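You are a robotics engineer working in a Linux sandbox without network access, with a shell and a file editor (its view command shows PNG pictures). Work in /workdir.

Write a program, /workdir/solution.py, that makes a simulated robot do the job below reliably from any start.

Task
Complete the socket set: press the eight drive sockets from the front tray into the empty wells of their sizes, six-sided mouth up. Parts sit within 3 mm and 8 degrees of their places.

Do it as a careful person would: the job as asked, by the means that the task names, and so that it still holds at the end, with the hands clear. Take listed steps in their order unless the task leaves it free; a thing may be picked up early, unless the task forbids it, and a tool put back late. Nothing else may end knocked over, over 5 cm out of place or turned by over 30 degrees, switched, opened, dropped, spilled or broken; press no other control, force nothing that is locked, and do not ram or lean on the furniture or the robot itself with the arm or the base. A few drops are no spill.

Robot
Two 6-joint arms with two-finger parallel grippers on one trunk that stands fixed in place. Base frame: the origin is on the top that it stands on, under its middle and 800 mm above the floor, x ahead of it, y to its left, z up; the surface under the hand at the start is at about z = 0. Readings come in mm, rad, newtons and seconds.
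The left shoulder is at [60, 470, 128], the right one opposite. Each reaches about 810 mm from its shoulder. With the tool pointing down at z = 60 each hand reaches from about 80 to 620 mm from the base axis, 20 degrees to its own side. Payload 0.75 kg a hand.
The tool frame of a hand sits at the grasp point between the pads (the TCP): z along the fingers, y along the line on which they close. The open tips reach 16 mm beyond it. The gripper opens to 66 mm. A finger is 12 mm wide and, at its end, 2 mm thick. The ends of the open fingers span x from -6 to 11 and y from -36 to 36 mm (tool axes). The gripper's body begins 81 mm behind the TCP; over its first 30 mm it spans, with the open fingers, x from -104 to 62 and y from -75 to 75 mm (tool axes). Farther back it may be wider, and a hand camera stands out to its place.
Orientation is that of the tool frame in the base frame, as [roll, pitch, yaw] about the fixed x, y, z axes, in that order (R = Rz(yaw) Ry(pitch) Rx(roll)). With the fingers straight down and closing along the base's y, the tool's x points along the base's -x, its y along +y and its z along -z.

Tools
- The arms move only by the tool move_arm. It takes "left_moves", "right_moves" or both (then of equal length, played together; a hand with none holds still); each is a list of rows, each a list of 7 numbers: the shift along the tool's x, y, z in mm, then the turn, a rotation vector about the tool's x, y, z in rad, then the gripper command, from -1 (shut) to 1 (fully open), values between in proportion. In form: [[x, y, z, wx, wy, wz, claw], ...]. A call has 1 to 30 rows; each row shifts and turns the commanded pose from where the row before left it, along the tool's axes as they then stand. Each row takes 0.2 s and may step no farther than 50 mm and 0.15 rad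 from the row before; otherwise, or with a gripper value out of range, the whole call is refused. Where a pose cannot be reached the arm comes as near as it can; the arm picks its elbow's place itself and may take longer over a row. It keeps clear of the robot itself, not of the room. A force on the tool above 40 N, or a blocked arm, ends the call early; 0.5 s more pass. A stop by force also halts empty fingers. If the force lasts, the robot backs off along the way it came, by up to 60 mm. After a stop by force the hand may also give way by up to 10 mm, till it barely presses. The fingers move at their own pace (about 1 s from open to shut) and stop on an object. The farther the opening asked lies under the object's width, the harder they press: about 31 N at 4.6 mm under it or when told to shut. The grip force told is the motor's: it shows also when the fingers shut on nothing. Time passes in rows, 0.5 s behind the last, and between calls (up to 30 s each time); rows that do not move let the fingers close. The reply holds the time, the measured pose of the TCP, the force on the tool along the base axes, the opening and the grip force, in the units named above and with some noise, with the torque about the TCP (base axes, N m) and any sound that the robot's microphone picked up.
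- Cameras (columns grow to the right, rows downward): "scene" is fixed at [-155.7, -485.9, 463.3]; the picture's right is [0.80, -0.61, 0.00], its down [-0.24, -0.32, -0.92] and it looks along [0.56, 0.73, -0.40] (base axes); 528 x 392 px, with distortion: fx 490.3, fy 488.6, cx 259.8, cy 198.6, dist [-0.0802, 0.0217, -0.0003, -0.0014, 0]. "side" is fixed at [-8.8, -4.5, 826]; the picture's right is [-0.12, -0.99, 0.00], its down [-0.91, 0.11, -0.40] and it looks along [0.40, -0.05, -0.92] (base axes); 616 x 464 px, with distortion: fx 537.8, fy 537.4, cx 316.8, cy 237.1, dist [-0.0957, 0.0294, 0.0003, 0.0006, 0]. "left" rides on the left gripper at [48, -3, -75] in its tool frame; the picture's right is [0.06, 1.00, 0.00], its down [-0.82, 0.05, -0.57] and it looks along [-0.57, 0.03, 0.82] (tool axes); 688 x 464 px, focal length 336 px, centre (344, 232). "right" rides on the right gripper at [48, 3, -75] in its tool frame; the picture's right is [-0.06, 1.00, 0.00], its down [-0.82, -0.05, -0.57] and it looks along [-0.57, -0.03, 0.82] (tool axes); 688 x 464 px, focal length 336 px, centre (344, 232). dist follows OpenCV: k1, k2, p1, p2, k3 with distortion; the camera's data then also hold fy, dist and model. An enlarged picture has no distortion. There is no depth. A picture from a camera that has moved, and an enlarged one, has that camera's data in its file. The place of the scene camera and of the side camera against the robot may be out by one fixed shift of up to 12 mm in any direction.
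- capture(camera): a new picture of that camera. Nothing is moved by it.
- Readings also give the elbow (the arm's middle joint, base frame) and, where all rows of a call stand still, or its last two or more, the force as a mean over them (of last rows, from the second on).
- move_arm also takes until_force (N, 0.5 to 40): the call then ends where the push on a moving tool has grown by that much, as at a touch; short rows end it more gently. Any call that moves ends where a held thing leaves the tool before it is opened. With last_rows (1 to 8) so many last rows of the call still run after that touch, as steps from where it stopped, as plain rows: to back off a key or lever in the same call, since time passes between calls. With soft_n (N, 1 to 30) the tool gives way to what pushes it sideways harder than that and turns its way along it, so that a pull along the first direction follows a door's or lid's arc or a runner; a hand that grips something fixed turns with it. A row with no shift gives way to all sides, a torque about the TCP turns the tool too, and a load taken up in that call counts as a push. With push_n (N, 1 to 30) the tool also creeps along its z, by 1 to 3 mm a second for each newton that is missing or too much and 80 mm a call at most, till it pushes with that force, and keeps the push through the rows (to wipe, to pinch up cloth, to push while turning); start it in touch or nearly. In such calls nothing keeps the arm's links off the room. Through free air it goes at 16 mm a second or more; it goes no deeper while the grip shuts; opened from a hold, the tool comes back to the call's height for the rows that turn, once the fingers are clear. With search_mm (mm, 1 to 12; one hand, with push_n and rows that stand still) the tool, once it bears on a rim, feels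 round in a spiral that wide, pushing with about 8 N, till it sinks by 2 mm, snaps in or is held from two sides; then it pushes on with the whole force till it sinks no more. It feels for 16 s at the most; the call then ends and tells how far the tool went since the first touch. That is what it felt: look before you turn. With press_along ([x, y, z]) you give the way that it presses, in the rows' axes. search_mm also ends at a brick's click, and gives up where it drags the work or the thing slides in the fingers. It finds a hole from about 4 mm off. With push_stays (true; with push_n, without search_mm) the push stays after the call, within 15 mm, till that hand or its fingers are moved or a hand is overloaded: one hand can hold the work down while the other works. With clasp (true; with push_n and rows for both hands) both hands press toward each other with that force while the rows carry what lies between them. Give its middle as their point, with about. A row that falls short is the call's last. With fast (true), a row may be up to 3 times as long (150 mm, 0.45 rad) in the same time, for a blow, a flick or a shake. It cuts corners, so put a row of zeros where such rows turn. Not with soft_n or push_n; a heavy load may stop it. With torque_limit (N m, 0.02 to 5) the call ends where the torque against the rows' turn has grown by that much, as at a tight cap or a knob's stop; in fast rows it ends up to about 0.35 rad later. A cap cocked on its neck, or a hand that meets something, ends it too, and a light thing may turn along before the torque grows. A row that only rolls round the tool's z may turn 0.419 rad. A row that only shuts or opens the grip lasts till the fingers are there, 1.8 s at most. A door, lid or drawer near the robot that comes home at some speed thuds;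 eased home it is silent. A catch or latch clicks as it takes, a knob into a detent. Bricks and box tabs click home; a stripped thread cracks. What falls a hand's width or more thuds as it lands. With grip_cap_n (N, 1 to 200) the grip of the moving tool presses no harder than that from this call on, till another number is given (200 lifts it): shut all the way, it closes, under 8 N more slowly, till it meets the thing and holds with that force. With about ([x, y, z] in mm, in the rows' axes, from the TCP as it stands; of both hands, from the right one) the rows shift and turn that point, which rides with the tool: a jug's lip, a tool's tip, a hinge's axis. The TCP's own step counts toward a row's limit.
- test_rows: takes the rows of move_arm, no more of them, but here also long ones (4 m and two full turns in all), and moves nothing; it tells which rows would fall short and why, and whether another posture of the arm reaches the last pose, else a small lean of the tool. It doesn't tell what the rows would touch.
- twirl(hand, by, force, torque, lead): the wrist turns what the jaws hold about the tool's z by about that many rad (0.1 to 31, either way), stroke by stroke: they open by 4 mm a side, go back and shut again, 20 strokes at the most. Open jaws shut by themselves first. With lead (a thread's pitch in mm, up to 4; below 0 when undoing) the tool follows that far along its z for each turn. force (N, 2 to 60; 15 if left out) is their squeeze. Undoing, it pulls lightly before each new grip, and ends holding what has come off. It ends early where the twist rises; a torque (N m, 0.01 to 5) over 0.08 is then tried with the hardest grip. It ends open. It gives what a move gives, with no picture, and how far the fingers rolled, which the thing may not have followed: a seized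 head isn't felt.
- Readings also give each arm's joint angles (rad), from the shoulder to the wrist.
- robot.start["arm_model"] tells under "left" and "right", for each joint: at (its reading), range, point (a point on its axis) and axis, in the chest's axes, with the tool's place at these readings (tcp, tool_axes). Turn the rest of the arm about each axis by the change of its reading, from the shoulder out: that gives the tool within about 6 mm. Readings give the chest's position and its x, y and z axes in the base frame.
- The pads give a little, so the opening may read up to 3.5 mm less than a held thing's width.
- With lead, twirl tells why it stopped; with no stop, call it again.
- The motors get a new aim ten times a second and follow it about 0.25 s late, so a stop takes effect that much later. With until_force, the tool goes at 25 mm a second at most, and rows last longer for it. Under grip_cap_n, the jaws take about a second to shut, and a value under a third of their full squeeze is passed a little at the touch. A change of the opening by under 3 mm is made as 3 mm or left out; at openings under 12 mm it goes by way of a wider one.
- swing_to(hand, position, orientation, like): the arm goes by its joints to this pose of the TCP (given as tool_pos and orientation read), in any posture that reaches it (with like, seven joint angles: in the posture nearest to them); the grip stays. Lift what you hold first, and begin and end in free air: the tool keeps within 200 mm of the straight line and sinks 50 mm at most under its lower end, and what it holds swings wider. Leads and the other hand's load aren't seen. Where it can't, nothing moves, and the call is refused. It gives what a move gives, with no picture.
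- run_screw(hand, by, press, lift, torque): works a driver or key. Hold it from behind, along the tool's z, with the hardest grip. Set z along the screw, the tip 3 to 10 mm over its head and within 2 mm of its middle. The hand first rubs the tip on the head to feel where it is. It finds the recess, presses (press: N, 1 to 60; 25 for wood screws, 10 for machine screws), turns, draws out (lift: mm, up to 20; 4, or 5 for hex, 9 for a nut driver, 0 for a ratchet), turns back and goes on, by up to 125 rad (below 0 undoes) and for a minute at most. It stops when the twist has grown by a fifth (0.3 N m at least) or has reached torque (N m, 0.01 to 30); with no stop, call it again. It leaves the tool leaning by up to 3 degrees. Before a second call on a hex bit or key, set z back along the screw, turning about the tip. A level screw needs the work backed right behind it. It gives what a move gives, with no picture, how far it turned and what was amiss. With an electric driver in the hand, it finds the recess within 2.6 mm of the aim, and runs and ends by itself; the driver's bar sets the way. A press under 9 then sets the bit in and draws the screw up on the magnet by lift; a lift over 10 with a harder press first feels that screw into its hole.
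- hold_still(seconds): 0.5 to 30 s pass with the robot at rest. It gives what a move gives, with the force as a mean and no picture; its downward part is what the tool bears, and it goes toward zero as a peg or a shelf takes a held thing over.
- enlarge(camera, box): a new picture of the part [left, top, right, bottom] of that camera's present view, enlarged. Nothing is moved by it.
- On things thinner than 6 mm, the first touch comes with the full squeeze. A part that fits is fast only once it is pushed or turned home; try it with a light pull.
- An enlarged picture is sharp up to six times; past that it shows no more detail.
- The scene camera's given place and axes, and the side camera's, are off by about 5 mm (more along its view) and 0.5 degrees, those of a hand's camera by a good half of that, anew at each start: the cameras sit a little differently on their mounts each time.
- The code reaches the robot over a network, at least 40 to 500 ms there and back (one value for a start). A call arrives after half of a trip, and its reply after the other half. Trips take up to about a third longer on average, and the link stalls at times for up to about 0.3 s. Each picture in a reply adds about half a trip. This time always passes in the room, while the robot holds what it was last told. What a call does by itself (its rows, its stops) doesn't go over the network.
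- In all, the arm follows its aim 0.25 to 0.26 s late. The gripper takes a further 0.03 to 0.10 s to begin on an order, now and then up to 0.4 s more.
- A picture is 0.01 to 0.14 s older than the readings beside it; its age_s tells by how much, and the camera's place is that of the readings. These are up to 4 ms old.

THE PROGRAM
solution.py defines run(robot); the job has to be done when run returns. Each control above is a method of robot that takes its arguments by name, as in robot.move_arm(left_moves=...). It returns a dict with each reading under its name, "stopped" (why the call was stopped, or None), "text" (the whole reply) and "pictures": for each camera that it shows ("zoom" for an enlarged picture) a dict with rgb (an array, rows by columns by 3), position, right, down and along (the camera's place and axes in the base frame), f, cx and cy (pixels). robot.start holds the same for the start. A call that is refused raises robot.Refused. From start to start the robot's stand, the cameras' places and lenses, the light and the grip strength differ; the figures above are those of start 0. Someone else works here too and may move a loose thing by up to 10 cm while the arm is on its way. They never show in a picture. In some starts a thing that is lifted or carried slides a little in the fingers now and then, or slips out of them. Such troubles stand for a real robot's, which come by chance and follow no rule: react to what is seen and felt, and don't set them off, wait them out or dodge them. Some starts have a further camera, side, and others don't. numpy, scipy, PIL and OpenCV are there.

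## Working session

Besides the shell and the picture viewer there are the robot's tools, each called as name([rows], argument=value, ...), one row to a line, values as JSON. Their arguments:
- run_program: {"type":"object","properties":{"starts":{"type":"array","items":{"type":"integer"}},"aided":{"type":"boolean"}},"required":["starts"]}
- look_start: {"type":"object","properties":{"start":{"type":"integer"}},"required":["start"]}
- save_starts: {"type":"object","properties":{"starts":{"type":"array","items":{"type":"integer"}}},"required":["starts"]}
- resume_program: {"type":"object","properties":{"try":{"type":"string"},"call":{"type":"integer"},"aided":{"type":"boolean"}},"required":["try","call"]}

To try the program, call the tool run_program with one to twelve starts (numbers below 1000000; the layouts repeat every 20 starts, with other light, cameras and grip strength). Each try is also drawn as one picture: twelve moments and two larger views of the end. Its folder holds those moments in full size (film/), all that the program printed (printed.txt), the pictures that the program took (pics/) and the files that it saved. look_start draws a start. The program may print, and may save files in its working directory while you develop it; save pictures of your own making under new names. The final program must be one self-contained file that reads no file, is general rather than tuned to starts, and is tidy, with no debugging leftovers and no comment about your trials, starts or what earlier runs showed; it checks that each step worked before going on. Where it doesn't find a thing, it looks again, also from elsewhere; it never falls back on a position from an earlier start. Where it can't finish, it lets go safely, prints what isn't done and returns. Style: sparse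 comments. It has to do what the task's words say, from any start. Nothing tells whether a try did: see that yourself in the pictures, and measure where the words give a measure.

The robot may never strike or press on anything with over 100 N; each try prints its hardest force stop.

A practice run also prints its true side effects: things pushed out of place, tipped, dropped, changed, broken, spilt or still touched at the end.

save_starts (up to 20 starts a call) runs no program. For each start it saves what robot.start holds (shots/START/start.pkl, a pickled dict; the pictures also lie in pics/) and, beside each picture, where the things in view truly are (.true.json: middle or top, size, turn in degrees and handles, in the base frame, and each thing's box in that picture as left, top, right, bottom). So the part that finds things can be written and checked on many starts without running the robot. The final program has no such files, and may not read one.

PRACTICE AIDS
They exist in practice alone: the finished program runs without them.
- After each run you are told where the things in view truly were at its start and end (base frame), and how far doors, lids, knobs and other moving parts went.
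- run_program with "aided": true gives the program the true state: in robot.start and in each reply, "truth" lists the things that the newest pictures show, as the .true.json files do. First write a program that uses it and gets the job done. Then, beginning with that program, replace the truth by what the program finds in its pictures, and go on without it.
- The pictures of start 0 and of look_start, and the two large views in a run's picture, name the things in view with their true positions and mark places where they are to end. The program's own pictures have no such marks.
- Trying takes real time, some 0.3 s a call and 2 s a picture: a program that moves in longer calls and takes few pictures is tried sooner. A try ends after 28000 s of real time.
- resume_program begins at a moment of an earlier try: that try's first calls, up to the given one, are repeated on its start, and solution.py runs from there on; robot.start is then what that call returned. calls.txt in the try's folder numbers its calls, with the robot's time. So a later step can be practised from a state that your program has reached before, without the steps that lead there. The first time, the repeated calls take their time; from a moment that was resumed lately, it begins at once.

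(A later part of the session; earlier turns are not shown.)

```bash
cd /workdir; ls; ls src dev | head -80; wc -l src/*.py; cat dev/final.sh; cat dev/mk.sh
```

```text
__pycache__
dev
pics
runs
shots
solution.py
src
start0
v
dev:
a0.txt
a1.txt
base.py
cs.py
d1.pkl
d2.pkl
drop.py
e1.py
e2.py
e3.py
e4.py
e5.py
e6.py
e7.py
e8.py
exp1.py
exp2.py
exp3.py
exp4.py
exp5.py
exp6.py
exp7.py
exp8.py
exp9.py
fake.py
final.sh
full.py
hook.py
kin.py
lab.py
mk.sh
q1.py
q2.py
q3.py
q4.py
q5.py
q6.py
q7.py
rp.py
sheet.py
snap.py
solution_047.py
src_025
src_026
src_033
src_037
src_041
src_046
src_047
src_old1
sv
sv.py
sv1.py
sv2.py
sv3.py
sv4.py
sv5.py
sv6.py
sv_new.txt
sv_old.txt
t1.py
t2.py
t3.py
t4.py
t5.py
t6.py
topple.py
tr.sh
tr2.sh
u1.py
u10.py
u11.py
u12.py
u13.py
u14.py
u15.py
u2.py
u3.py
u4.py
  125 src/a_head.py
  235 src/b_vision.py
  244 src/c_arm.py
  195 src/d_map.py
  167 src/e_case.py
  167 src/f_hold.py
  605 src/g_job.py
 1738 total
cat src/*.py | grep -v '^ *\(TRACE\|KEEP\)(' | python -c "
import sys
sys.stdout.write(sys.stdin.read().rstrip() + '\n')" > ${1:-solution.py}
cat src/*.py dev/hook.py "$@" > solution.py
```

```bash
cd /workdir; cat src/a_head.py src/c_arm.py
```

```text
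"""Completes a socket set: each loose socket of the tray is pressed into the empty well of its size.

The bright rims of the sockets serve as landmarks. One adjustment over all hand-camera pictures gives
their places and each arm's errors; wells, grasps and the held socket are measured against that map.
Lengths are in mm, angles in rad.
"""
import copy
from collections import namedtuple
from types import SimpleNamespace

import cv2
import numpy as np
from scipy import sparse
from scipy.linalg import cho_factor, cho_solve
from scipy.ndimage import gaussian_filter1d, map_coordinates
from scipy.optimize import linear_sum_assignment
from scipy.spatial.transform import Rotation

TOP = 38.0                      # the map's datum: level of the seated sockets' rims
DECK = TOP - 11.0               # level of the wells' mouths
FLOOR = TOP - 30.4              # level of the tray's floor
TRAY = np.array([47.0, 187.0])  # half sizes of that floor
TIP = 16.0                      # fingertips beyond the TCP
TIPS = np.array([4.0, 0, TIP])  # the point between them, in the tool frame
OPEN = 66.0
UP = np.array([0.0, 0.0, 1.0])


class Trouble(Exception):
    pass


# ---------------------------------------------------------------- geometry

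def unit(v):
    return v / np.linalg.norm(v, axis=-1, keepdims=True)


def norm(v):
    return float(np.linalg.norm(v))


def turn(w):
    return cv2.Rodrigues(np.asarray(w, float))[0]


def turn_of(R):
    return Rotation.from_matrix(R).as_rotvec()


def turn_onto(a, b):
    w = np.cross(a, b)
    return turn(w * np.arctan2(norm(w), a @ b) / max(norm(w), 1e-12))


def plane_axes(n):
    a = unit(np.cross(n, [0.0, 1.0, 0.0] if abs(n[1]) < 0.9 else [1.0, 0.0, 0.0]))
    return a, np.cross(n, a)


def at_level(p, z):
    return np.array([p[0], p[1], z], float)


def level_way(angle):
    return np.array([np.cos(angle), np.sin(angle), 0.0])


def angle_of(way):
    return np.arctan2(way[1], way[0])


def either_way(angle, near):
    """That angle or its opposite, whichever lies within a quarter turn of near."""
    return near + (angle - near + np.pi / 2) % np.pi - np.pi / 2


def grid(*steps):
    return np.stack(np.meshgrid(*steps, indexing='ij'), -1).reshape(-1, len(steps))


def attitude(yaw=0.0, pitch=0.0, roll=0.0):
    """Fingers down, the camera looking towards yaw; pitch swings the fingers that way, roll to the left of it."""
    return turn([0, 0, yaw]) @ turn([roll, 0, 0]) @ turn([0, -pitch, 0]) @ np.diag([-1.0, 1.0, -1.0])


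class Chain:
    def __init__(self, model, chest):
        self.keep = [i for i, a in enumerate(model['axis']) if norm(a) > 0.5]
        self.at = np.array(model['at'])[self.keep]
        self.range = np.array(model['range'])[self.keep]
        self.points = np.array(model['point'])[self.keep] + chest
        self.axes = unit(np.array(model['axis'])[self.keep])
        self.tcp = np.array(model['tcp']) + chest
        self.tool = Rotation.from_matrix(np.array(model['tool_axes']).T).as_matrix()
        self.span = norm(self.points[2] - self.points[1]) + norm(self.points[4] - self.points[2])
        self.wrist = self.tool.T @ (self.points[4] - self.tcp)

    def forward(self, q):
        R, t, points, axes = np.eye(3), np.zeros(3), [], []
        for p, a, d in zip(self.points, self.axes, q - self.at):
            points.append(R @ p + t)
            axes.append(R @ a)
            S = turn(a * d)
            R, t = R @ S, t + R @ (p - S @ p)
        return R @ self.tcp + t, R @ self.tool, np.array(points), np.array(axes)

    def inverse(self, p, R, q, hold=0.0):
        """Joint angles for a pose, starting from q; hold weighs q as a measurement of its own."""
        first, q = np.array(q, float), np.array(q, float)
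        for _ in range(40):
            p0, R0, points, axes = self.forward(q)
            J = np.vstack([np.cross(axes, p0 - points).T, 200 * axes.T])
            e = np.r_[p - p0, 200 * turn_of(R @ R0.T)]
            d = np.linalg.solve(J.T @ J + (4 + hold ** 2) * np.eye(6), J.T @ e + hold ** 2 * (first - q))
            q += d * min(1.0, 0.3 / max(np.abs(d).max(), 1e-9))
            if np.abs(d).max() < 1e-6:
                break
        return q

    def stretch(self, p, R):
        """Share of the full reach that a pose takes."""
        return norm(p + R @ self.wrist - self.points[1]) / self.span


# ---------------------------------------------------------------- arms

# Spread of an arm's errors: joint zeros, gains, bends and sag; foot shift and tilt; camera shift and turn.
ERROR_SPREAD = np.concatenate([[0.04] * 6, [0.01] * 6, [0.006] * 6, [0.02] * 6,
                               [2.0, 2.0, 5.0], [0.004] * 3, [4.0] * 3, [0.005] * 3])
MID_ANGLES = np.array([0.7, 0.4, 1.3, 0.0, 1.4, 0.7])
STRETCH = 0.96                                                  # share of the full reach that is used
SLACK = np.array([0.008, 0.016, 0.012, 0.004, 0.003, 0.006])    # usual width of the joints' friction bands
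STEERING = [1, 3, 4]                                            # shoulder and wrist
WRIST_STIFFNESS = np.array([1.2e4, 3.5e4])                      # N mm / rad


def finger_points(width):
    """Points on the outer faces of the fingers' ends, in the tool frame."""
    return np.array([[4 + x * half, y * (width / 2 + 2 + 0.25 * (TIP - z)), z]
                     for z, half in ((TIP, 5), (8, 7.5), (0, 10), (-10, 14)) for x in (-1, 0, 1) for y in (-1, 1)])


class Arm:
    """Poses given to an arm are true poses of its fingers, in the map's frame."""

    def __init__(self, robot, side):
        start = robot.start
        self.robot, self.side, self.sign = robot, side, 1 if side == 'left' else -1
        self.chain = Chain(start['arm_model'][side], np.array(start['chest position']))
        view = View(start['pictures'][side])
        self.lens = self.chain.tool.T @ (view.C - self.chain.tcp)
        self.lens_axes = self.chain.tool.T @ view.R
        self.optics = (view.f, view.c, view.gray.shape)
        self.true_lens, self.views = None, []
        self.errors = np.zeros(len(ERROR_SPREAD))
        self.fix = np.zeros(6)
        self.grip, self.parked, self.rested = 1.0, False, True
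        self.drag, self.rub = {-1: 0.008, 1: 0.008}, 1.5
        self.read(start)
        self.resync()

    def read(self, reply):
        side = self.side
        R = Rotation.from_euler('xyz', reply[side + '_orientation']).as_matrix()
        q = np.array(reply[side + '_joint angles'])[self.chain.keep]
        self.q = self.chain.inverse(np.array(reply[side + '_tool_pos']), R, q, hold=200.0)
        self.width = reply[side + '_grip_width']
        self.force = np.array(reply[side + '_wrist_force'])
        self.reply = reply

    def resync(self):
        self.aim = self.q.copy()

    def camera(self, q, slopes=False):
        """True camera pose at the joint readings q, and its slopes against the arm's errors."""
        e = self.errors
        p, R, points, axes = self.chain.forward(q)
        weights = [((points[1] + points[2]) / 2, 1.0, 2), ((points[2] + points[4]) / 2, 0.8, 4),
                   ((points[4] + p) / 2, 0.8, 6)]
        load = sum(m * (np.cross(c - points, -UP) * axes).sum(1) * (np.arange(6) < n) for c, m, n in weights) / 500
        terms = np.array([np.ones(6), np.sin(q - MID_ANGLES), 2 * (1 - np.cos(q - MID_ANGLES)), load])
        p, R, points, axes = self.chain.forward(q + (terms * e[:24].reshape(4, 6)).sum(0))
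        foot, B = self.chain.points[0], turn(e[27:30])
        C = p + R @ (self.lens + e[30:33])
        pose = foot + B @ (C - foot) + e[24:27], B @ R @ turn(e[33:36]) @ self.lens_axes
        if not slopes:
            return pose
        joint = np.vstack([np.cross(axes, C - points).T, axes.T])
        eye, zero = np.eye(3), np.zeros((3, 3))
        rest = np.block([[eye, np.cross(eye, C - foot).T, R, zero], [zero, eye, zero, R]])
        return (*pose, np.hstack([joint * t for t in terms] + [rest]))

    def mount(self):
        """The camera's place and axes in the frame of the fingers."""
        place = self.lens + self.errors[30:33] if self.true_lens is None else self.true_lens
        return place, turn(self.errors[33:36]) @ self.lens_axes

    def hand_under(self, C, Rc):
        place, axes = self.mount()
        return C - Rc @ axes.T @ place, Rc @ axes.T

    def pose(self, q=None):
        C, Rc = self.camera(self.q if q is None else q)
        return self.hand_under(C + self.fix[:3], turn(self.fix[3:]) @ Rc)

    def angles(self, p, R, q=None):
        q = self.q if q is None else q
        for _ in range(3):
            (p1, R1), (p0, R0, _, _) = self.pose(q), self.chain.forward(q)
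            q = self.chain.inverse(p + R @ R1.T @ (p0 - p1), R @ R1.T @ R0, q)
        return q

    def heading(self, p):
        return angle_of(p - self.chain.points[1])

    def stance(self, target, point, swing=0.0):
        """A pose that has a point of the hand at target: fingers down, leaning outwards only as reach demands."""
        yaw = self.heading(target)
        for lean in np.arange(0, 0.9, 0.03):
            R = attitude(yaw, lean) @ turn([0, 0, swing])
            if self.chain.stretch(target - R @ point, R) < STRETCH:
                break
        return target - R @ point, R

    def play(self, aims, rest):
        """Sends joint aims, one to a row."""
        rows, self.rested = [], not aims
        p0, R0 = self.chain.forward(self.aim)[:2]
        for q in aims:
            p1, R1 = self.chain.forward(q)[:2]
            w = turn_of(R0.T @ R1)
            n = int(max(norm(p1 - p0) / 48, norm(w) / 0.145)) + 1
            for k in range(n):
                shift = (R0 @ turn(w * k / n)).T @ (p1 - p0) / n
                rows.append([*map(float, shift), *map(float, w / n), self.grip])
            p0, R0 = p1, R1
        rows += [[0.0] * 6 + [self.grip]] * rest
        for k in range(0, len(rows), 30):
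            self.read(self.robot.move_arm(**{self.side + '_moves': rows[k:k + 30]}))
            if self.reply['stopped'] or 'out of reach' in self.reply['text']:
                self.resync()
                raise Trouble('a move fell short: %s' % (self.reply['stopped'] or 'out of reach'))
        if aims:
            self.aim = aims[-1]

    def travel(self, *poses, speed=30.0):
        """Straight lines through the poses, easing in and out of each."""
        aims, q = [], self.q
        lead = self.aim - self.q
        p0, R0 = self.pose()
        for p1, R1 in poses:
            w = turn_of(R1 @ R0.T)
            n = int(1.4 * max(norm(p1 - p0) / speed, norm(w) / 0.14)) + 2
            for k in range(1, n + 1):
                t = (1 - np.cos(np.pi * k / n)) / 2
                before, q = q, self.angles(p0 + t * (p1 - p0), turn(w * t) @ R0, q)
                lead = lead + np.clip(3 * (q - before), -0.5 * SLACK, 0.5 * SLACK)
                lead = np.clip(lead, -0.35 * SLACK, 0.35 * SLACK)
                aims.append(q + lead)
            p0, R0 = p1, R1
        self.play(aims, rest=1)

    def place_of(self, point):
        p, R = self.pose()
        return p + R @ point

    def slopes(self, point, q):
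        """How a point of the hand moves with each joint."""
        p, R, points, axes = self.chain.forward(q)
        return np.cross(axes, p + R @ point - points).T

    def steered(self, point, goal, q):
        """The angles q, with shoulder and wrist alone changed so that a point of the hand is at goal."""
        q = q.copy()
        for _ in range(3):
            p, R = self.pose(q)
            q[STEERING] += np.linalg.solve(self.slopes(point, q)[:, STEERING], goal - p - R @ point)
        return q

    def above(self, point, goal, R, height):
        """The pose from which slide brings point down to goal, with the hand then at R."""
        return self.pose(self.steered(point, goal + height * UP, self.angles(goal - R @ point, R)))

    def push(self, dq, rows=2):
        """Moves the joints' aims on by dq."""
        self.play([self.aim + dq * k / rows for k in range(1, rows + 1)], rest=1)

    def settle(self, point, goal, R):
        """Brings a point of the hand to goal with all joints, and makes up for their friction."""
        self.travel((goal - R @ point, R), speed=8.0)
        for _ in range(3):
            if norm(goal - self.place_of(point)) > 0.8:
                self.push(0.6 * (self.angles(goal - R @ point, R) - self.q))
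        TRACE('      settled', self.place_of(point) - goal, self.force)

    def wrist_shift(self, point, shift, force=np.zeros(3)):
        """The turn of the wrist that shifts a point of the hand sideways and then bears on with a force."""
        J, dq = self.slopes(point, self.q)[:2, 3:5], np.zeros(6)
        dq[3:5] = np.linalg.solve(J, shift[:2]) + J.T @ force[:2] / WRIST_STIFFNESS
        return dq

    def slide(self, point, goal, step, feel=None, steer=0.6):
        """Leads a point of the hand up or down the vertical through goal. Tells whether it arrived.

        The joints stick and slip, so the shoulder alone gives the height and the light wrist steers.
        With feel (N) it ends where the hand is borne up by that much more than friction accounts for."""
        p = self.place_of(point)
        way = np.sign(goal[2] - p[2])
        sense = np.sign(way * self.slopes(point, self.q)[2, 1])
        for _ in range(40):
            left = (goal[2] - p[2]) * way
            if left < step / 3:
                return True
            if feel and self.force[2] > self.rub + feel:
                return False
            dq = self.steered(point, p + way * min(step, left) * UP, self.q) - self.q
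            dq[1] += sense * max(self.drag[sense] - 0.005 - (self.aim - self.q)[1] * sense, 0)
            self.push(dq + self.wrist_shift(point, steer * (goal - p)))
            before, p = p, self.place_of(point)
            moved = (p - before)[2] * way
            if not feel and way < 0 and moved < step / 4 and self.force[2] > self.rub + 6:
                raise Trouble('the hand met something on its way down')
            if not feel and moved > 0.5:
                self.drag[sense] += 0.5 * ((self.aim - self.q)[1] * sense - self.drag[sense])
            if not feel and way < 0 and moved > step / 2:
                self.rub = max(self.force[2], 0.9 * self.rub + 0.1 * self.force[2])
            TRACE('      z %.1f off %s rub %.1f' % (p[2], (p - goal)[:2].round(1), self.rub), self.force, (1e3 * (self.aim - self.q)).round())
        return False

    def stir(self, point, radius, force):
        """Leads a point of the hand round a growing spiral and back, against friction of up to that force."""
        aims = []
        for k in range(1, 30):
            way = np.array([np.cos(0.6 * k), np.sin(0.6 * k), 0]) * min(0.25 + k / 33, k / 2, (29 - k) / 4)
            aims.append(self.aim + self.wrist_shift(point, radius * way, force * way))
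        self.play(aims, rest=1)

    def reaches(self, p, R):
        q = self.angles(p, R)
        inside = (q > self.chain.range[:, 0] + 0.1).all() and (q < self.chain.range[:, 1] - 0.1).all()
        return inside and self.chain.stretch(p, R) < STRETCH and norm(self.pose(q)[0] - p) < 1

    def fingers(self, width):
        self.grip = float(np.clip(2 * width / OPEN - 1, -1, 1))
        self.play([], rest=1)

    def holds(self):
        return self.grip == -1 and self.width > 5

    def picture(self, around=None, zoom=2.0):
        """A picture with the camera pose that the error model expects; enlarged round a map point if given."""
        if not self.rested:
            self.play([], rest=1)
        if around is None:
            view = View(self.robot.capture(camera=self.side)['pictures'][self.side])
        else:
            f, c, (h, w) = self.optics
            C, Rc = self.camera(self.q)
            d = (around - C) @ Rc
            half = np.array([w, h]) / zoom / 2
            middle = np.clip(d[:2] / d[2] * f + c, half, np.array([w, h]) - half)
            box = [int(round(x)) for x in (*(middle - half), *(middle + half))]
            view = View(self.robot.enlarge(camera=self.side, box=box)['pictures']['zoom'])
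        view.arm, view.q = self, self.q
        view.C, view.R = self.camera(view.q)
        return view
```

```bash
cd /workdir; cat src/g_job.py | sed -n 1,330p
```

```text
# ---------------------------------------------------------------- the job

COUNT = 8
CLEAR = 90.0        # level at which the TCP passes over everything, also with a socket in the fingers
SLANT = 0.82        # lean of the hand at a lying socket: a little over half of the quarter turn that stands it up
TILT = 0.09         # a socket that leans a little slips off the edge of a well's mouth into it

# The left hand's round of the work space for a survey: x, y, z and pitch. The right hand's is its mirror image.
STOPS = [(260, 50, 170, 0), (240, 110, 150, 0), (230, 210, 150, 0), (245, 255, 150, 0), (320, 210, 150, 0),
         (410, 210, 150, 0), (470, 230, 150, 0.1), (480, 170, 140, 0), (450, 70, 135, 0.3), (420, 70, 130, 0),
         (330, 50, 140, 0)]

# A grasp from above: the fingertips are led to goal, opened by gap more than width, and must get below level.
Grasp = namedtuple('Grasp', 'merit goal R width gap level')


class Job:
    def __init__(self, robot):
        self.robot = robot
        self.arms = [Arm(robot, 'left'), Arm(robot, 'right')]
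        self.map = Map(self.arms)
        self.case, self.hold = None, None
        self.wells, self.sockets = [], []
        self.missing, self.surveys, self.looks = COUNT, 0, 0
        self.mapped, self.sized, self.stale = False, False, False

    def rise(self, arm):
        p, R = arm.pose()
        return at_level(p, max(p[2], CLEAR)), R

    def open_up(self, arm):
        """The fingers open wide only above the sockets."""
        if arm.pose()[0][2] < CLEAR - 10:
            arm.travel(self.rise(arm))
        arm.grip = 1.0

    def park(self, arm):
        arm.travel(self.rise(arm), (np.array([290.0, 340.0 * arm.sign, 220.0]), attitude()))
        arm.parked = True

    def engage(self, arm):
        """Only one arm is over the case at a time."""
        for other in self.arms:
            if other is not arm and not other.parked:
                self.park(other)
        arm.parked = False

    # ------------------------------------------------------------ looking

    def survey(self):
        """Maps the case and the sockets in it, from other places each time."""
        shift = np.array([-15, -10, 10]) * (0, 1, -1)[self.surveys % 3]
        self.surveys += 1
        parts = [Map([arm]) for arm in self.arms]
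        for arm, part in zip(self.arms, parts):
            self.engage(arm)
            self.open_up(arm)
            arm.views = []
            for k, (x, y, z, pitch) in enumerate(STOPS):
                arm.travel(((shift + [x, y, z]) * [1, arm.sign, 1], attitude(0, pitch)))
                arm.views.append(arm.picture())
                part.explore(arm.views[-1], doubt=(14, 8, 6)[k] if k < 3 else 4)
            arm.true_lens = camera_on_fingers(arm.views, arm.lens, arm.lens_axes)
            TRACE('lens', arm.true_lens, arm.lens)
        self.map = parts[0]
        self.map.join(parts[1])
        self.map.complete(self.map.views)
        if sum(len({view.arm for view, _ in mark.seen}) == 2 for mark in self.map.marks) < 4:
            raise Trouble('the pictures of the two hands do not fit together')
        self.case = Case(self.map.marks)
        for mark in self.case.seated:
            mark.level, mark.spread = TOP, 0.05
        self.map.adjust(4)
        TRACE('case', len(self.case.seated), self.case.ahead, self.case.sides, self.case.back)

    def look_into(self, arm, gap):
        """Measures the well in a gap, from further sides while the pictures leave doubt."""
        views = []
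        for swing, ahead in ((0.7, 15), (-0.7, 15), (-0.25, 25), (0.25, 5)):
            arm.travel(arm.stance(gap[0], np.array([ahead, 0, 70.0]), swing))
            views.append(arm.picture(gap[0], 2.0))
            self.map.track(views[-1])
            if len(views) > 1:
                well = Well(views, gap, self.case.seated)
                TRACE('well', well.at(0).round(2), 'scores %.2f %.2f' % (well.mouth_score, well.floor_score), 'd %.1f depth %.1f gap %.1f' % (2 * well.radius, well.depth, gap[1]))
                if well.score > 0.47 or max(well.mouth_score, well.floor_score) < 0.33:
                    break
        return well

    def find_wells(self):
        gaps, wells = self.case.gaps(), []
        for arm in self.arms[::-1]:
            self.engage(arm)
            mine = [g for g in gaps if min(self.arms, key=lambda a: norm(g[0] - a.chain.points[1])) is arm]
            wells += [self.look_into(arm, gap) for gap in sorted(mine, key=lambda g: -abs(self.case.bearing(g[0])))]
        self.wells = sorted((w for w in wells if w.score > 0.33), key=lambda w: -w.score)[:self.missing]
        if len(self.wells) < self.missing:
            raise Trouble('only %d empty wells were found' % len(self.wells))
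        graded = np.polyfit([w.radius for w in self.wells], [w.depth for w in self.wells], int(self.missing > 2))
        for well in self.wells:
            well.takes = np.array([well.radius + 0.5, np.polyval(graded, well.radius)])
        self.mapped, self.sized = True, False
        self.assign()
        self.stale = not self.sized

    def overhead(self, arms, stops):
        """Pictures from straight above the tray, tied to the map."""
        back = (12, 0, 24)[self.looks % 3]
        self.looks += 1
        for arm in sorted(arms, key=lambda a: a.parked):
            self.engage(arm)
            self.open_up(arm)
            for y in stops:
                for ease in range(0, 100, 5):
                    R = attitude(0, -0.25, -0.006 * ease * arm.sign)
                    p = self.case.tray(-back, (y + ease) * arm.sign, 225) - R @ arm.lens
                    if arm.reaches(p, R):
                        break
                arm.travel((p, R))
                TRACE('   overhead', arm.side, y, ease, arm.q)
                view = arm.picture()
                self.map.track(view)
                yield view

    def scan_tray(self):
        """Finds anew the sockets that stand loose."""
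        for mark in self.map.marks:
            mark.present &= self.case.inset(mark.p) < 12
        views = []
        for view in self.overhead(self.arms, (150, 85, 20)):
            self.map.explore(view, doubt=2, within=lambda p: self.case.room(p) > 0)
            views.append(view)
        if sum(mark.shows_in(view) for mark in self.case.seated for view in views) < 6:
            self.mapped = False
            raise Trouble('the case is not where it was')
        self.map.complete(views)
        self.assign()
        self.stale = False

    def assign(self):
        """A socket goes by its width and its length: its rim ends level with the others."""
        case, wells = self.case, [w for w in self.wells if not w.filled]
        self.sockets = [Socket((m.outer - 0.2, m.p[2] - FLOOR), m.p, mark=m) for m in self.map.marks
                        if m.present and len(m.seen) >= 2 and case.room(m.p) > 3 and 22 < m.p[2] - FLOOR < 33]
        cost = np.array([[(w.takes - s.size) ** 2 @ [4, 1.5] for w in wells] for s in self.sockets])
        cost = cost.reshape(len(self.sockets), len(wells))
        for i, j in zip(*linear_sum_assignment(np.minimum(cost, 30))):
            if cost[i, j] < (3 if self.sized else 15):
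                self.sockets[i].well = wells[j]
            TRACE('socket', self.sockets[i].top, '%.1f %.1f' % (2 * self.sockets[i].radius, self.sockets[i].length), len(self.sockets[i].mark.seen), wells[j].at(0), 'cost %.1f' % cost[i, j])
        placed = [s for s in self.sockets if s.well]
        if not self.sized and len(placed) == len(wells):
            self.sized = True
            for socket in placed:
                socket.well.takes = socket.size

    def search(self, arms, sizes, middle=False):
        """Looks for a lying socket of one of the sizes: all over the tray, or more closely in its middle."""
        stops, span, zoom = ((-10, 25, 60), 36, 3.3) if middle else ((150, 85, 20), TRAY[1], 2.0)
        views = [view.arm.picture(self.case.tray() if middle else at_level(view.C, FLOOR), zoom).posed(view.C, view.R)
                 for view in self.overhead(arms, stops)]
        steps = grid(np.arange(-TRAY[0], TRAY[0], 2), np.arange(-span, span, 2))
        places = np.array([self.case.tray(x, y) for x, y in steps])
        KEEP(views, 'views%d' % len(self.robot.log))
        score, socket = max((find_lying(views, places[self.case.room(places) > size[0] - 3], size) for size in sizes),
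                            key=lambda found: found[0])
        if score < 0.3:
            raise Trouble('no lying socket was found in the tray')
        return socket

    def posts(self):
        return [(m.p, m.outer) for m in self.case.seated] + [(w.at(TOP), w.takes[0]) for w in self.wells if w.filled]

    def changes(self):
        """Takes the survey's pictures anew. Returns places for a fallen socket, and how much each has changed."""
        case = self.case
        places = case.tray(70) + grid(np.arange(-180, 157, 4.0), np.arange(-292, 293, 4.0), np.arange(0, 49, 4.0))
        buried = (np.abs(case.local(places - case.tray(70))) < [155, 250]).all(1) & (places[:, 2] < DECK)
        places = places[~buried & (case.room(places) < -2) & (distances(places, self.posts()) > 4)]
        filled = [w for w in self.wells if w.filled]
        total, count = 0, 0.7
        for arm in sorted(self.arms, key=lambda a: a.parked):
            self.engage(arm)
            self.open_up(arm)
            usual = np.percentile([view.gray for view in arm.views], 75, axis=0)
            free = (usual > 0.35 * np.percentile(usual, 75)).astype(float)      # not hidden by the fingers
            for old in arm.views:
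                arm.travel(arm.hand_under(old.C, old.R))
                new = arm.picture()
                self.map.track(new)
                telling = np.linalg.norm(places - new.C, axis=1) < 280
                for z in (DECK, TOP):
                    crossing = lifted(new, places, z)
                    for well in filled:
                        telling &= np.linalg.norm(crossing - well.at(z)[:2], axis=1) > well.takes[0] + 4
                change, weight = (telling * np.nan_to_num(new.sample(places, image))
                                  for image in differences(old, new, free))
                total, count = total + change, count + weight
        return places, total / count

    def find_stray(self, sizes):
        """Looks closely where the pictures have changed. Returns a socket that has fallen outside the tray, if any."""
        places, votes = self.changes()
        left, found = votes.copy(), (0.43, None)
        for _ in range(4):
            spot = places[left.argmax()]
            if left.max() < 0.47 or found[0] > 0.58:
                break
            near = np.linalg.norm((places - spot)[:, :2], axis=1) < 30
            cloud, views = places[near & (votes > 0.7 * left.max())], []
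            TRACE('CHANGE', spot, left.max(), len(cloud), 'call', len(self.robot.log))
            left[near] = 0
            arm = min(self.arms, key=lambda a: norm(spot - a.chain.points[1]))
            self.engage(arm)
            for swing in np.array([-1.2, 0, 1.2]) + (0, 0.3, -0.3)[self.looks % 3]:
                arm.travel(arm.stance(at_level(spot, TOP), np.array([-15, 0, 75.0]), swing))
                views.append(arm.picture(cloud.mean(0), 2.0))
                self.map.track(views[-1])
            found = max([found] + [find_tumbled(views, cloud, size, self.posts()) for size in sizes],
                        key=lambda f: f[0])
        return found[1]

    # ------------------------------------------------------------ handling

    def clearance(self, P, socket):
        """How far the points stay from the tray's walls and from the other sockets that stand in it."""
        others = [(s.top, s.radius) for s in self.sockets if s is not socket and s.mark.present]
        return min(self.case.room(P).min(), distances(P, others).min())

    def plan(self, *places):
        """The arm that reaches all the places with the least lean, and that lean."""
        for lean in np.arange(0, 1.0, 0.03):
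            for arm in sorted(self.arms, key=lambda a: norm(places[-1] - a.chain.points[1])):
                attitudes = [attitude(arm.heading(p), lean) for p in places]
                if all(arm.chain.stretch(p - R @ [2, 0, 5], R) < STRETCH for p, R in zip(places, attitudes)):
                    return arm, lean
        return None, np.inf

    def pick(self, arm, socket, lean):
        self.engage(arm)
        mark, depth = socket.mark, 0.38 * socket.length
        axis = attitude(0, lean).T @ -UP
        top = np.array([3.0, 0, TIP - depth / 2]) - axis * depth / 2
        liked, options = (0, 0.8, -0.8, 1.6)[socket.well.tries % 4], []
        for swing, gap in grid(np.arange(-4, 5) * 0.4, (14.0, 8.0)):
            R = attitude(arm.heading(socket.top) + swing, lean)
            room = self.clearance(socket.top + (finger_points(2 * socket.radius + gap) - top) @ R.T, socket)
            if swing == 0 or arm.reaches(socket.top - R @ top, R):
                options.append((min(room, 6) - 1.5 * abs(swing - liked) + 0.4 * gap, R, gap))
        _, R, gap = max(options, key=lambda option: option[0])
        TRACE('   grasp', np.degrees(angle_of(-R[:, 0]) - arm.heading(socket.top)).round(), gap, _)
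        arm.grip = 2 * (2 * socket.radius + gap) / OPEN - 1
        arm.travel(self.rise(arm), arm.above(top, socket.top, R, 36))
        if mark not in self.map.track(arm.picture()):
            raise Trouble('%s is not where it was' % socket)
        socket.top = mark.p
        arm.slide(top, socket.top + 17 * UP, 9)
        if not (arm.slide(top, socket.top + 6 * UP, 5.5, feel=4) and arm.slide(top, socket.top, 3, feel=4)):
            raise Trouble('the fingers did not get down beside %s' % socket)
        arm.fingers(0)
        mark.present = False
        hold = Hold(arm, socket, top, axis)
        if abs(arm.width - 2 * socket.radius) > 3.5 or not (hold.calibrate() or hold.measure()):
            arm.fingers(2 * socket.radius + gap)
            raise Trouble('%s was not grasped well' % socket)
        self.hold = hold

    def let_go(self):
        arm = self.hold.arm
        arm.fingers(max(2 * self.hold.socket.radius, arm.width) + 6)
        arm.play([], rest=2)
        self.hold = None

    def carry(self, goal, R):
        arm = self.hold.arm
        arm.travel(self.rise(arm), arm.above(self.hold.foot, goal, R, 64 - goal[2]))

    def approach(self):
        """Brings the held socket over its well and takes its bearings there. Tells whether it can go on."""
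        hold = self.hold
        arm, well = hold.arm, hold.socket.well
        out, heading = self.case.outward(well.at(0)), arm.heading(well.at(0))
        along = either_way(angle_of(out) + np.pi / 2, heading)
        for _ in range(3):
            axis = hold.axis
            attitudes = [turn(TILT * np.cross(out, UP)) @ hold.upright(yaw) for yaw in (along, heading)]
            attitudes.append(hold.upright(heading))
            R = next((R for R in attitudes if arm.reaches(well.at(DECK) - R @ hold.foot, R)), None)
            if R is None:
                return False
            self.carry(well.at(DECK), R)
            arm.slide(hold.foot, well.at(48), 5)
            if not hold.measure() or hold.top[2] > TIP - 3:
                return False
            if norm(axis - hold.axis) < 0.06:
                break
        self.map.track(arm.picture())
        TRACE('   shown', 'fix', arm.fix[:3], TRUTH(well.at(0)), arm.place_of((hold.top + hold.foot) / 2))
        return True

    def sink(self, aim):
        """Feels the socket's foot into the well, as far as the fingers can follow. Returns its height above DECK."""
        arm, foot, well = self.hold.arm, self.hold.foot, self.hold.socket.well
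        if arm.place_of(foot)[2] > TOP + 4:
            arm.slide(foot, well.at(TOP + 3) + aim, 4)
        arm.slide(foot, well.at(DECK + 6) + aim, 3.5, feel=3)
        for k in range(3):
            arm.slide(foot, well.at(DECK - 5.5) + aim, 1.5, feel=2 + 0.5 * k, steer=0.4)
            height = arm.place_of(foot)[2] - DECK
            TRACE('    at', (arm.place_of(foot) - well.at(0)).round(1), arm.force[2], arm.rub)
            if k == 2 or not -4 < height < 2.5:
                return height
            arm.stir(foot, 1.5 + 0.5 * k, 0.8 + 0.2 * k)

    def insert(self):
        """Tells whether the held socket went into its well. One that stops high stands on the case's outer ledge."""
        hold = self.hold
        arm, well = hold.arm, hold.socket.well
        out = self.case.outward(well.at(0))
        aim, axis = 0.3 * out, None
        for attempt in range(7):
            if (attempt % 3 == 0 or norm(axis - hold.axis) > 0.06) and not self.approach():
                return False
            axis = hold.axis
            height = self.sink(aim)
            seen = hold.measure()
            foot = arm.place_of(hold.foot) - well.at(DECK)
            TRACE('  TRY', attempt, 'foot', foot.round(1), 'tip z %.1f' % arm.place_of(np.array([3, 0, TIP]))[2], 'tilt %.1f' % np.degrees(hold.tilt()), TRUTH(well.at(0)), 'call', len(self.robot.log))
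            if seen and foot[2] < -3.3 and norm(foot[:2]) < 3.5 + 1.5 * (foot[2] < -4.5) and hold.tilt() < 0.22:
                return True
```

```bash
cd /workdir; cat src/g_job.py | sed -n 330,610p
```

```text
                return True
            aim = aim - 0.9 * out if height > 2.5 and aim @ out > -1 else 1.1 * turn([0, 0, 2.4 * (attempt + 1)]) @ out
            arm.slide(hold.foot, at_level(arm.place_of(hold.foot), max(height, 0) + DECK + 8), 5, steer=0.3)
        return False

    def seat(self, arm, well):
        """Presses the socket in a well home with both fingertips on its rim, and checks it."""
        radius, lean = well.takes[0], np.arccos(-arm.pose()[1][2, 2])
        tips = np.array([4 + 5 * min(lean / 0.15, 1), 0, TIP])
        arm.slide(tips, at_level(arm.place_of(tips), TOP + 20), 24, steer=0)
        for force in (8, 20, 32):
            arm.fingers(2 * radius - 5)
            arm.slide(tips, well.at(TOP + 4), 6, feel=5)
            arm.slide(tips, well.at(TOP - 5), 3, feel=force, steer=0.3)
            level = arm.place_of(tips)[2]
            arm.slide(tips, at_level(arm.place_of(tips), TOP + 22), 26, steer=0)
            view = arm.picture(well.at(TOP), 2.0)
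            self.map.track(view)
            rim = trace_rim(view, well.at(TOP), radius + 0.1, reach=2.2)
            TRACE('  SEAT level %.1f' % level, rim and (rim.centre - well.at(TOP), 'mid %.2f %.2f oval %.3f cover %.2f' % (rim.mid, radius, rim.oval, rim.cover)), TRUTH(well.at(0)))
            if rim and level < TOP + 1.5 and norm(rim.centre - well.at(TOP)) < 2 and abs(rim.outer - radius) < 0.7:
                well.filled, self.missing = True, self.missing - 1
                return
        raise Trouble('a socket did not go home in its well')

    def free_spot(self):
        """A place on the tray's floor that is far from the loose sockets and near the middle."""
        case = self.case
        spots = [case.tray(5, y) for y in np.arange(-140, 141, 5.0)]
        others = [s for s in self.sockets if s.mark.present]
        return max(spots, key=lambda p: min([norm((p - s.top)[:2]) - s.radius for s in others] + [35])
                   - 0.02 * norm(p - case.tray(5)))

    def put_down(self):
        """Stands the held socket in the tray."""
        hold, spot = self.hold, self.free_spot()
        arm = hold.arm
        self.carry(spot, hold.upright(arm.heading(spot)))
        hold.measure()
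        arm.slide(hold.foot, spot + 12 * UP, 9)
        arm.slide(hold.foot, spot - 6 * UP, 2, feel=2.5)
        self.let_go()
        arm.fingers(arm.width + 8)
        arm.slide(hold.top, arm.place_of(hold.top) + 30 * UP, 30, steer=0)

    def fit(self, socket):
        arm, lean = self.plan(socket.top, socket.well.at(52))
        direct = lean < 0.45
        if not direct:
            arm, lean = self.plan(socket.top, self.free_spot() + 30 * UP)
        TRACE('PICK', socket, arm.side, 'lean %.0f' % np.degrees(lean), socket.top, 'call', len(self.robot.log))
        try:
            self.pick(arm, socket, lean)
        finally:
            socket.well.tries += 1
        if not (direct and self.insert()):
            raise Trouble('%s goes back for a new grasp' % socket)
        self.let_go()
        socket.well.takes = socket.size
        self.seat(arm, socket.well)

    # ------------------------------------------------------------ sockets that have slipped

    def lay_down(self, arm, R):
        """Lowers what the fingers hold onto a free place of the tray, and lets go of it gently."""
        spot = self.free_spot()
        arm.travel(self.rise(arm), (at_level(spot, CLEAR), attitude(arm.heading(spot))), arm.above(TIPS, spot, R, 50))
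        arm.slide(TIPS, spot + 24 * UP, 9, feel=6)
        arm.slide(TIPS, spot, 2.5, feel=2.5)
        for _ in range(2):
            arm.fingers(arm.width + 5)
            arm.play([], rest=4)
        arm.slide(TIPS, arm.place_of(TIPS) + 40 * UP, 20, steer=0)

    def straddle(self, arm, grasps):
        """Lowers the open fingers round a fallen socket. Returns the best grasp for which they got far enough down."""
        for _ in range(5):
            grasp = max(grasps, key=lambda g: g.merit)
            TRACE('TAKE', arm.side, grasp.goal, grasp.R[:, 1], grasp.R[:, 2], '%.1f %.0f merit %.1f' % (grasp.width, grasp.gap, grasp.merit), 'call', len(self.robot.log))
            arm.travel(self.rise(arm))
            arm.grip = 2 * (grasp.width + grasp.gap) / OPEN - 1
            arm.travel(arm.above(TIPS, grasp.goal, grasp.R, 50))
            self.map.track(arm.picture())
            arm.slide(TIPS, grasp.goal + 32 * UP, 9)
            arm.slide(TIPS, grasp.goal, 3, feel=4.5)
            if arm.place_of(TIPS)[2] < grasp.level:
                return grasp
            TRACE('   blocked', arm.place_of(TIPS) - grasp.goal)
            grasps = [g for g in grasps
                      if norm(g.goal - grasp.goal) + 12 * norm(np.cross(g.R[:, 1], grasp.R[:, 1])) > 4]
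            if not grasps:
                break
        raise Trouble('the fingers did not get down beside a fallen socket')

    def take(self, arm, socket, grasps):
        """Grips a fallen socket from above and lays it lengthwise in the tray."""
        if not grasps:
            raise Trouble('%s lies out of reach' % socket)
        self.engage(arm)
        grasp = self.straddle(arm, grasps)
        arm.fingers(0)
        TRACE('   gripped', arm.width, arm.place_of(TIPS) - grasp.goal)
        if not 2 * socket.radius - 4 < arm.width < max(grasp.width, socket.length) + 4:
            arm.fingers(grasp.width + grasp.gap)
            raise Trouble('%s was not grasped' % socket)
        yaw = angle_of(-grasp.R[:, 0]) + angle_of(self.case.left) - angle_of(socket.normal)
        self.lay_down(arm, attitude(either_way(yaw, arm.heading(self.free_spot()))))

    def fetch(self, socket):
        """Brings a socket that has fallen outside back to the tray."""
        arm, lean = self.plan(socket.top + 10 * UP, self.free_spot())
        if not arm:
            raise Trouble('%s lies out of reach' % socket)
        posts, grasps = self.posts(), []
        for swing, shift, gap in grid(np.arange(-16, 17) * 0.1, (0, 0.15, 0.3, -0.15), (14, 8)):
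            R = attitude(arm.heading(socket.top), lean) @ turn([0, 0, swing])
            endwise, sidewise = abs(R[:, 1] @ socket.normal), norm(np.cross(R[:, 1], socket.normal))
            width = socket.length * endwise + 2 * socket.radius * sidewise
            goal = socket.middle + shift * socket.length * socket.normal + (5 - 4 * socket.normal[2]) * R[:, 2]
            room = distances(goal + (finger_points(width + gap) - TIPS) @ R.T, posts).min()
            merit = (2 * min(room, 2) + 0.2 * gap + 0.6 * min(goal[2], TOP + 3)
                     - 15 * min(endwise, sidewise) - 2 * endwise - 6 * abs(shift) - 0.3 * abs(swing))
            if endwise < 0.3 or sidewise < 0.55 and shift == 0:
                grasps.append(Grasp(merit, goal, R, width, gap, goal[2] + 3.5))
        self.take(arm, socket, grasps)

    def centre(self, socket):
        """Brings a socket that lies in the tray to the middle of it. Returns the arm that did it."""
        arm = min(self.arms, key=lambda a: norm(socket.top - a.chain.points[1]))
        heading, grasps = arm.heading(socket.top), []
        for by_ends, pitch, shift, gap in grid((0, 1), (0, -0.25, 0.25), (0, -1, 1), (14, 8)):
            width, extent = (socket.length, 2 * socket.radius) if by_ends else (2 * socket.radius, socket.length)
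            yaw = either_way(angle_of(socket.normal) + by_ends * np.pi / 2, heading)
            R = attitude(yaw, pitch)
            aside = shift * extent / 4 + pitch * (socket.radius - 3)
            goal = at_level(socket.middle + aside * level_way(yaw), FLOOR + 2 + 5 * abs(pitch))
            room = self.clearance(goal + (finger_points(width + gap) - TIPS) @ R.T, socket)
            merit = min(room, 4) + 0.2 * gap - by_ends - 2 * abs(pitch) - 0.5 * abs(shift)
            if arm.reaches(goal - R @ TIPS, R):
                grasps.append(Grasp(merit, goal, R, width, gap, socket.top[2] - 1))
        self.take(arm, socket, grasps)
        return arm

    def stand_up(self, socket):
        """Takes a socket that lies lengthwise from the side of its mouth, rolls the hand over and stands it down."""
        arm = self.arms[int(self.case.local(socket.normal)[1] < 0)]
        yaw, pad = angle_of(-socket.normal), np.array([4.0, 0, 10])
        R = attitude(yaw, SLANT)
        self.engage(arm)
        arm.grip = min(2 * (2 * socket.radius + 22) / OPEN - 1, 1)
        post = socket.top + 15 * socket.normal + 15 * UP
        TRACE('STAND', socket, arm.side, socket.top, socket.normal, 'call', len(self.robot.log))
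        arm.travel(self.rise(arm), (at_level(post, CLEAR + 20), attitude(yaw)), (at_level(post, CLEAR) - R @ pad, R))
        arm.settle(pad, post, R)
        p, now = arm.pose()
        hold = Hold(arm, socket, now.T @ (socket.top - p), now.T @ -socket.normal)
        if not hold.locate(8, 3):
            raise Trouble('the mouth of %s was not seen' % socket)
        top = arm.place_of(hold.top)
        arm.settle(pad, top - 0.3 * socket.length * socket.normal + max(9.5 - socket.radius, 0) * UP, R)
        arm.fingers(0)
        TRACE('   gripped', arm.width, 'call', len(self.robot.log))
        if not arm.holds():
            raise Trouble('%s was not grasped' % socket)
        p, now = arm.pose()
        hold.top, hold.axis = (now.T @ (top - p)) * [1, 0, 1], unit((now.T @ -socket.normal) * [1, 0, 1])
        self.hold, spot = hold, self.case.tray(height=top[2] - socket.top[2])
        up, over = at_level(spot, CLEAR + 10), hold.upright(arm.sign * np.pi / 2)
        arm.travel((at_level(p, up[2]), R), (up, R @ turn([0, 0, -arm.sign * np.pi / 2])), (up, over))
        hold.locate(5, 6)
        arm.travel((spot + 15 * UP - over @ hold.foot, over))
        arm.settle(hold.foot, spot, over)
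        TRACE('   down', TRUTH(spot), 'call', len(self.robot.log))
        self.let_go()
        arm.fingers(arm.width + 12)
        arm.travel((self.rise(arm)[0], over), (up + 20 * UP, attitude()), speed=20.0)

    def look_around(self, wells):
        """Looks for the sockets that do not stand in the tray: in their wells first, then all over the case."""
        for well in wells:
            well.tries += 1
            arm = min(self.arms, key=lambda a: norm(well.at(0) - a.chain.points[1]))
            self.engage(arm)
            self.open_up(arm)
            arm.travel(self.rise(arm), arm.stance(well.at(TOP), np.array([4.0, 0, 60])))
            view = arm.picture(well.at(TOP), 2.0)
            self.map.track(view)
            rims = (trace_rim(view, well.at(TOP + h), well.takes[0], reach=2.2) for h in (0, 4, 8, 12))
            if any(rim and rim.cover > 0.6 and rim.both > 0.3 and abs(rim.outer - well.takes[0]) < 0.7 for rim in rims):
                return self.seat(arm, well)
        stray = self.find_stray([w.takes for w in wells])
        for well in wells:
            well.sought = not stray or well.tries % 3 == 0
        if stray:
            self.stale = True
            self.fetch(stray)

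    def retrieve(self, wells):
        """Stands up a socket that lies in the tray."""
        self.stale = True
        for well in wells:
            well.tries, well.sought = well.tries + 1, False
        socket = self.search(self.arms, [w.takes for w in wells])
        for _ in range(2):
            socket = self.search([self.centre(socket)], [socket.size], middle=True)
            off = np.abs(self.case.local(socket.middle - self.case.tray()))
            if off.max() < 22 and abs(self.case.local(socket.normal)[1]) > 0.95:
                return self.stand_up(socket)

    def empty_hands(self):
        for arm in self.arms:
            if arm.holds() and self.hold and abs(self.hold.axis[0]) < 0.6:
                self.put_down()
            elif arm.holds():
                self.lay_down(arm, attitude(arm.heading(self.case.tray())))
        self.hold = None

    # ------------------------------------------------------------ the whole

    def attempt(self, step, *details):
        """Tells whether a step went through."""
        try:
            step(*details)
            return True
        except (Trouble, self.robot.Refused, np.linalg.LinAlgError) as trouble:
            print(trouble)
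            TRACE('TROUBLE', trouble, 'call', len(self.robot.log))
            self.stale = True
            KEEP(self, 'trouble%d' % len(self.robot.log))
            return False

    def next_step(self, wells):
        self.empty_hands()
        standing = [s for s in self.sockets if s.well in wells]
        lost = [w for w in wells if not w.sought and all(s.well is not w for s in standing)]
        if not self.mapped:
            self.survey()
            self.find_wells()
            KEEP(self, 'wells%d' % len(self.robot.log))
        elif self.stale:
            self.scan_tray()
        elif lost:
            KEEP(self, 'around%d' % len(self.robot.log))
            self.look_around(lost)
        elif standing:
            plans = {s: self.plan(s.top, s.well.at(52)) for s in standing}
            KEEP(self, 'pick%d' % len(self.robot.log))
            self.fit(min(standing, key=lambda s: (s.well.tries, plans[s][1] > 0.45, plans[s][0].parked)))
        else:
            KEEP(self, 'retrieve%d' % len(self.robot.log))
            self.retrieve(wells)

    def work(self):
        for _ in range(12 * COUNT):
            wells = [w for w in self.wells if not w.filled and w.tries < 10]
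            if not (wells if self.mapped else self.surveys < 5):
                break
            self.attempt(self.next_step, wells)

    def finish(self):
        if not self.attempt(self.empty_hands):
            self.attempt(self.empty_hands)
        for arm in sorted(self.arms, key=lambda a: a.parked):
            self.attempt(self.park, arm)
        if self.missing:
            print('not done: %d of the %d sockets are not seated' % (self.missing, COUNT))
        else:
            print('all %d sockets are seated' % COUNT)


def run(robot):
    job = Job(robot)
    try:
        job.work()
    finally:
        job.finish()
```

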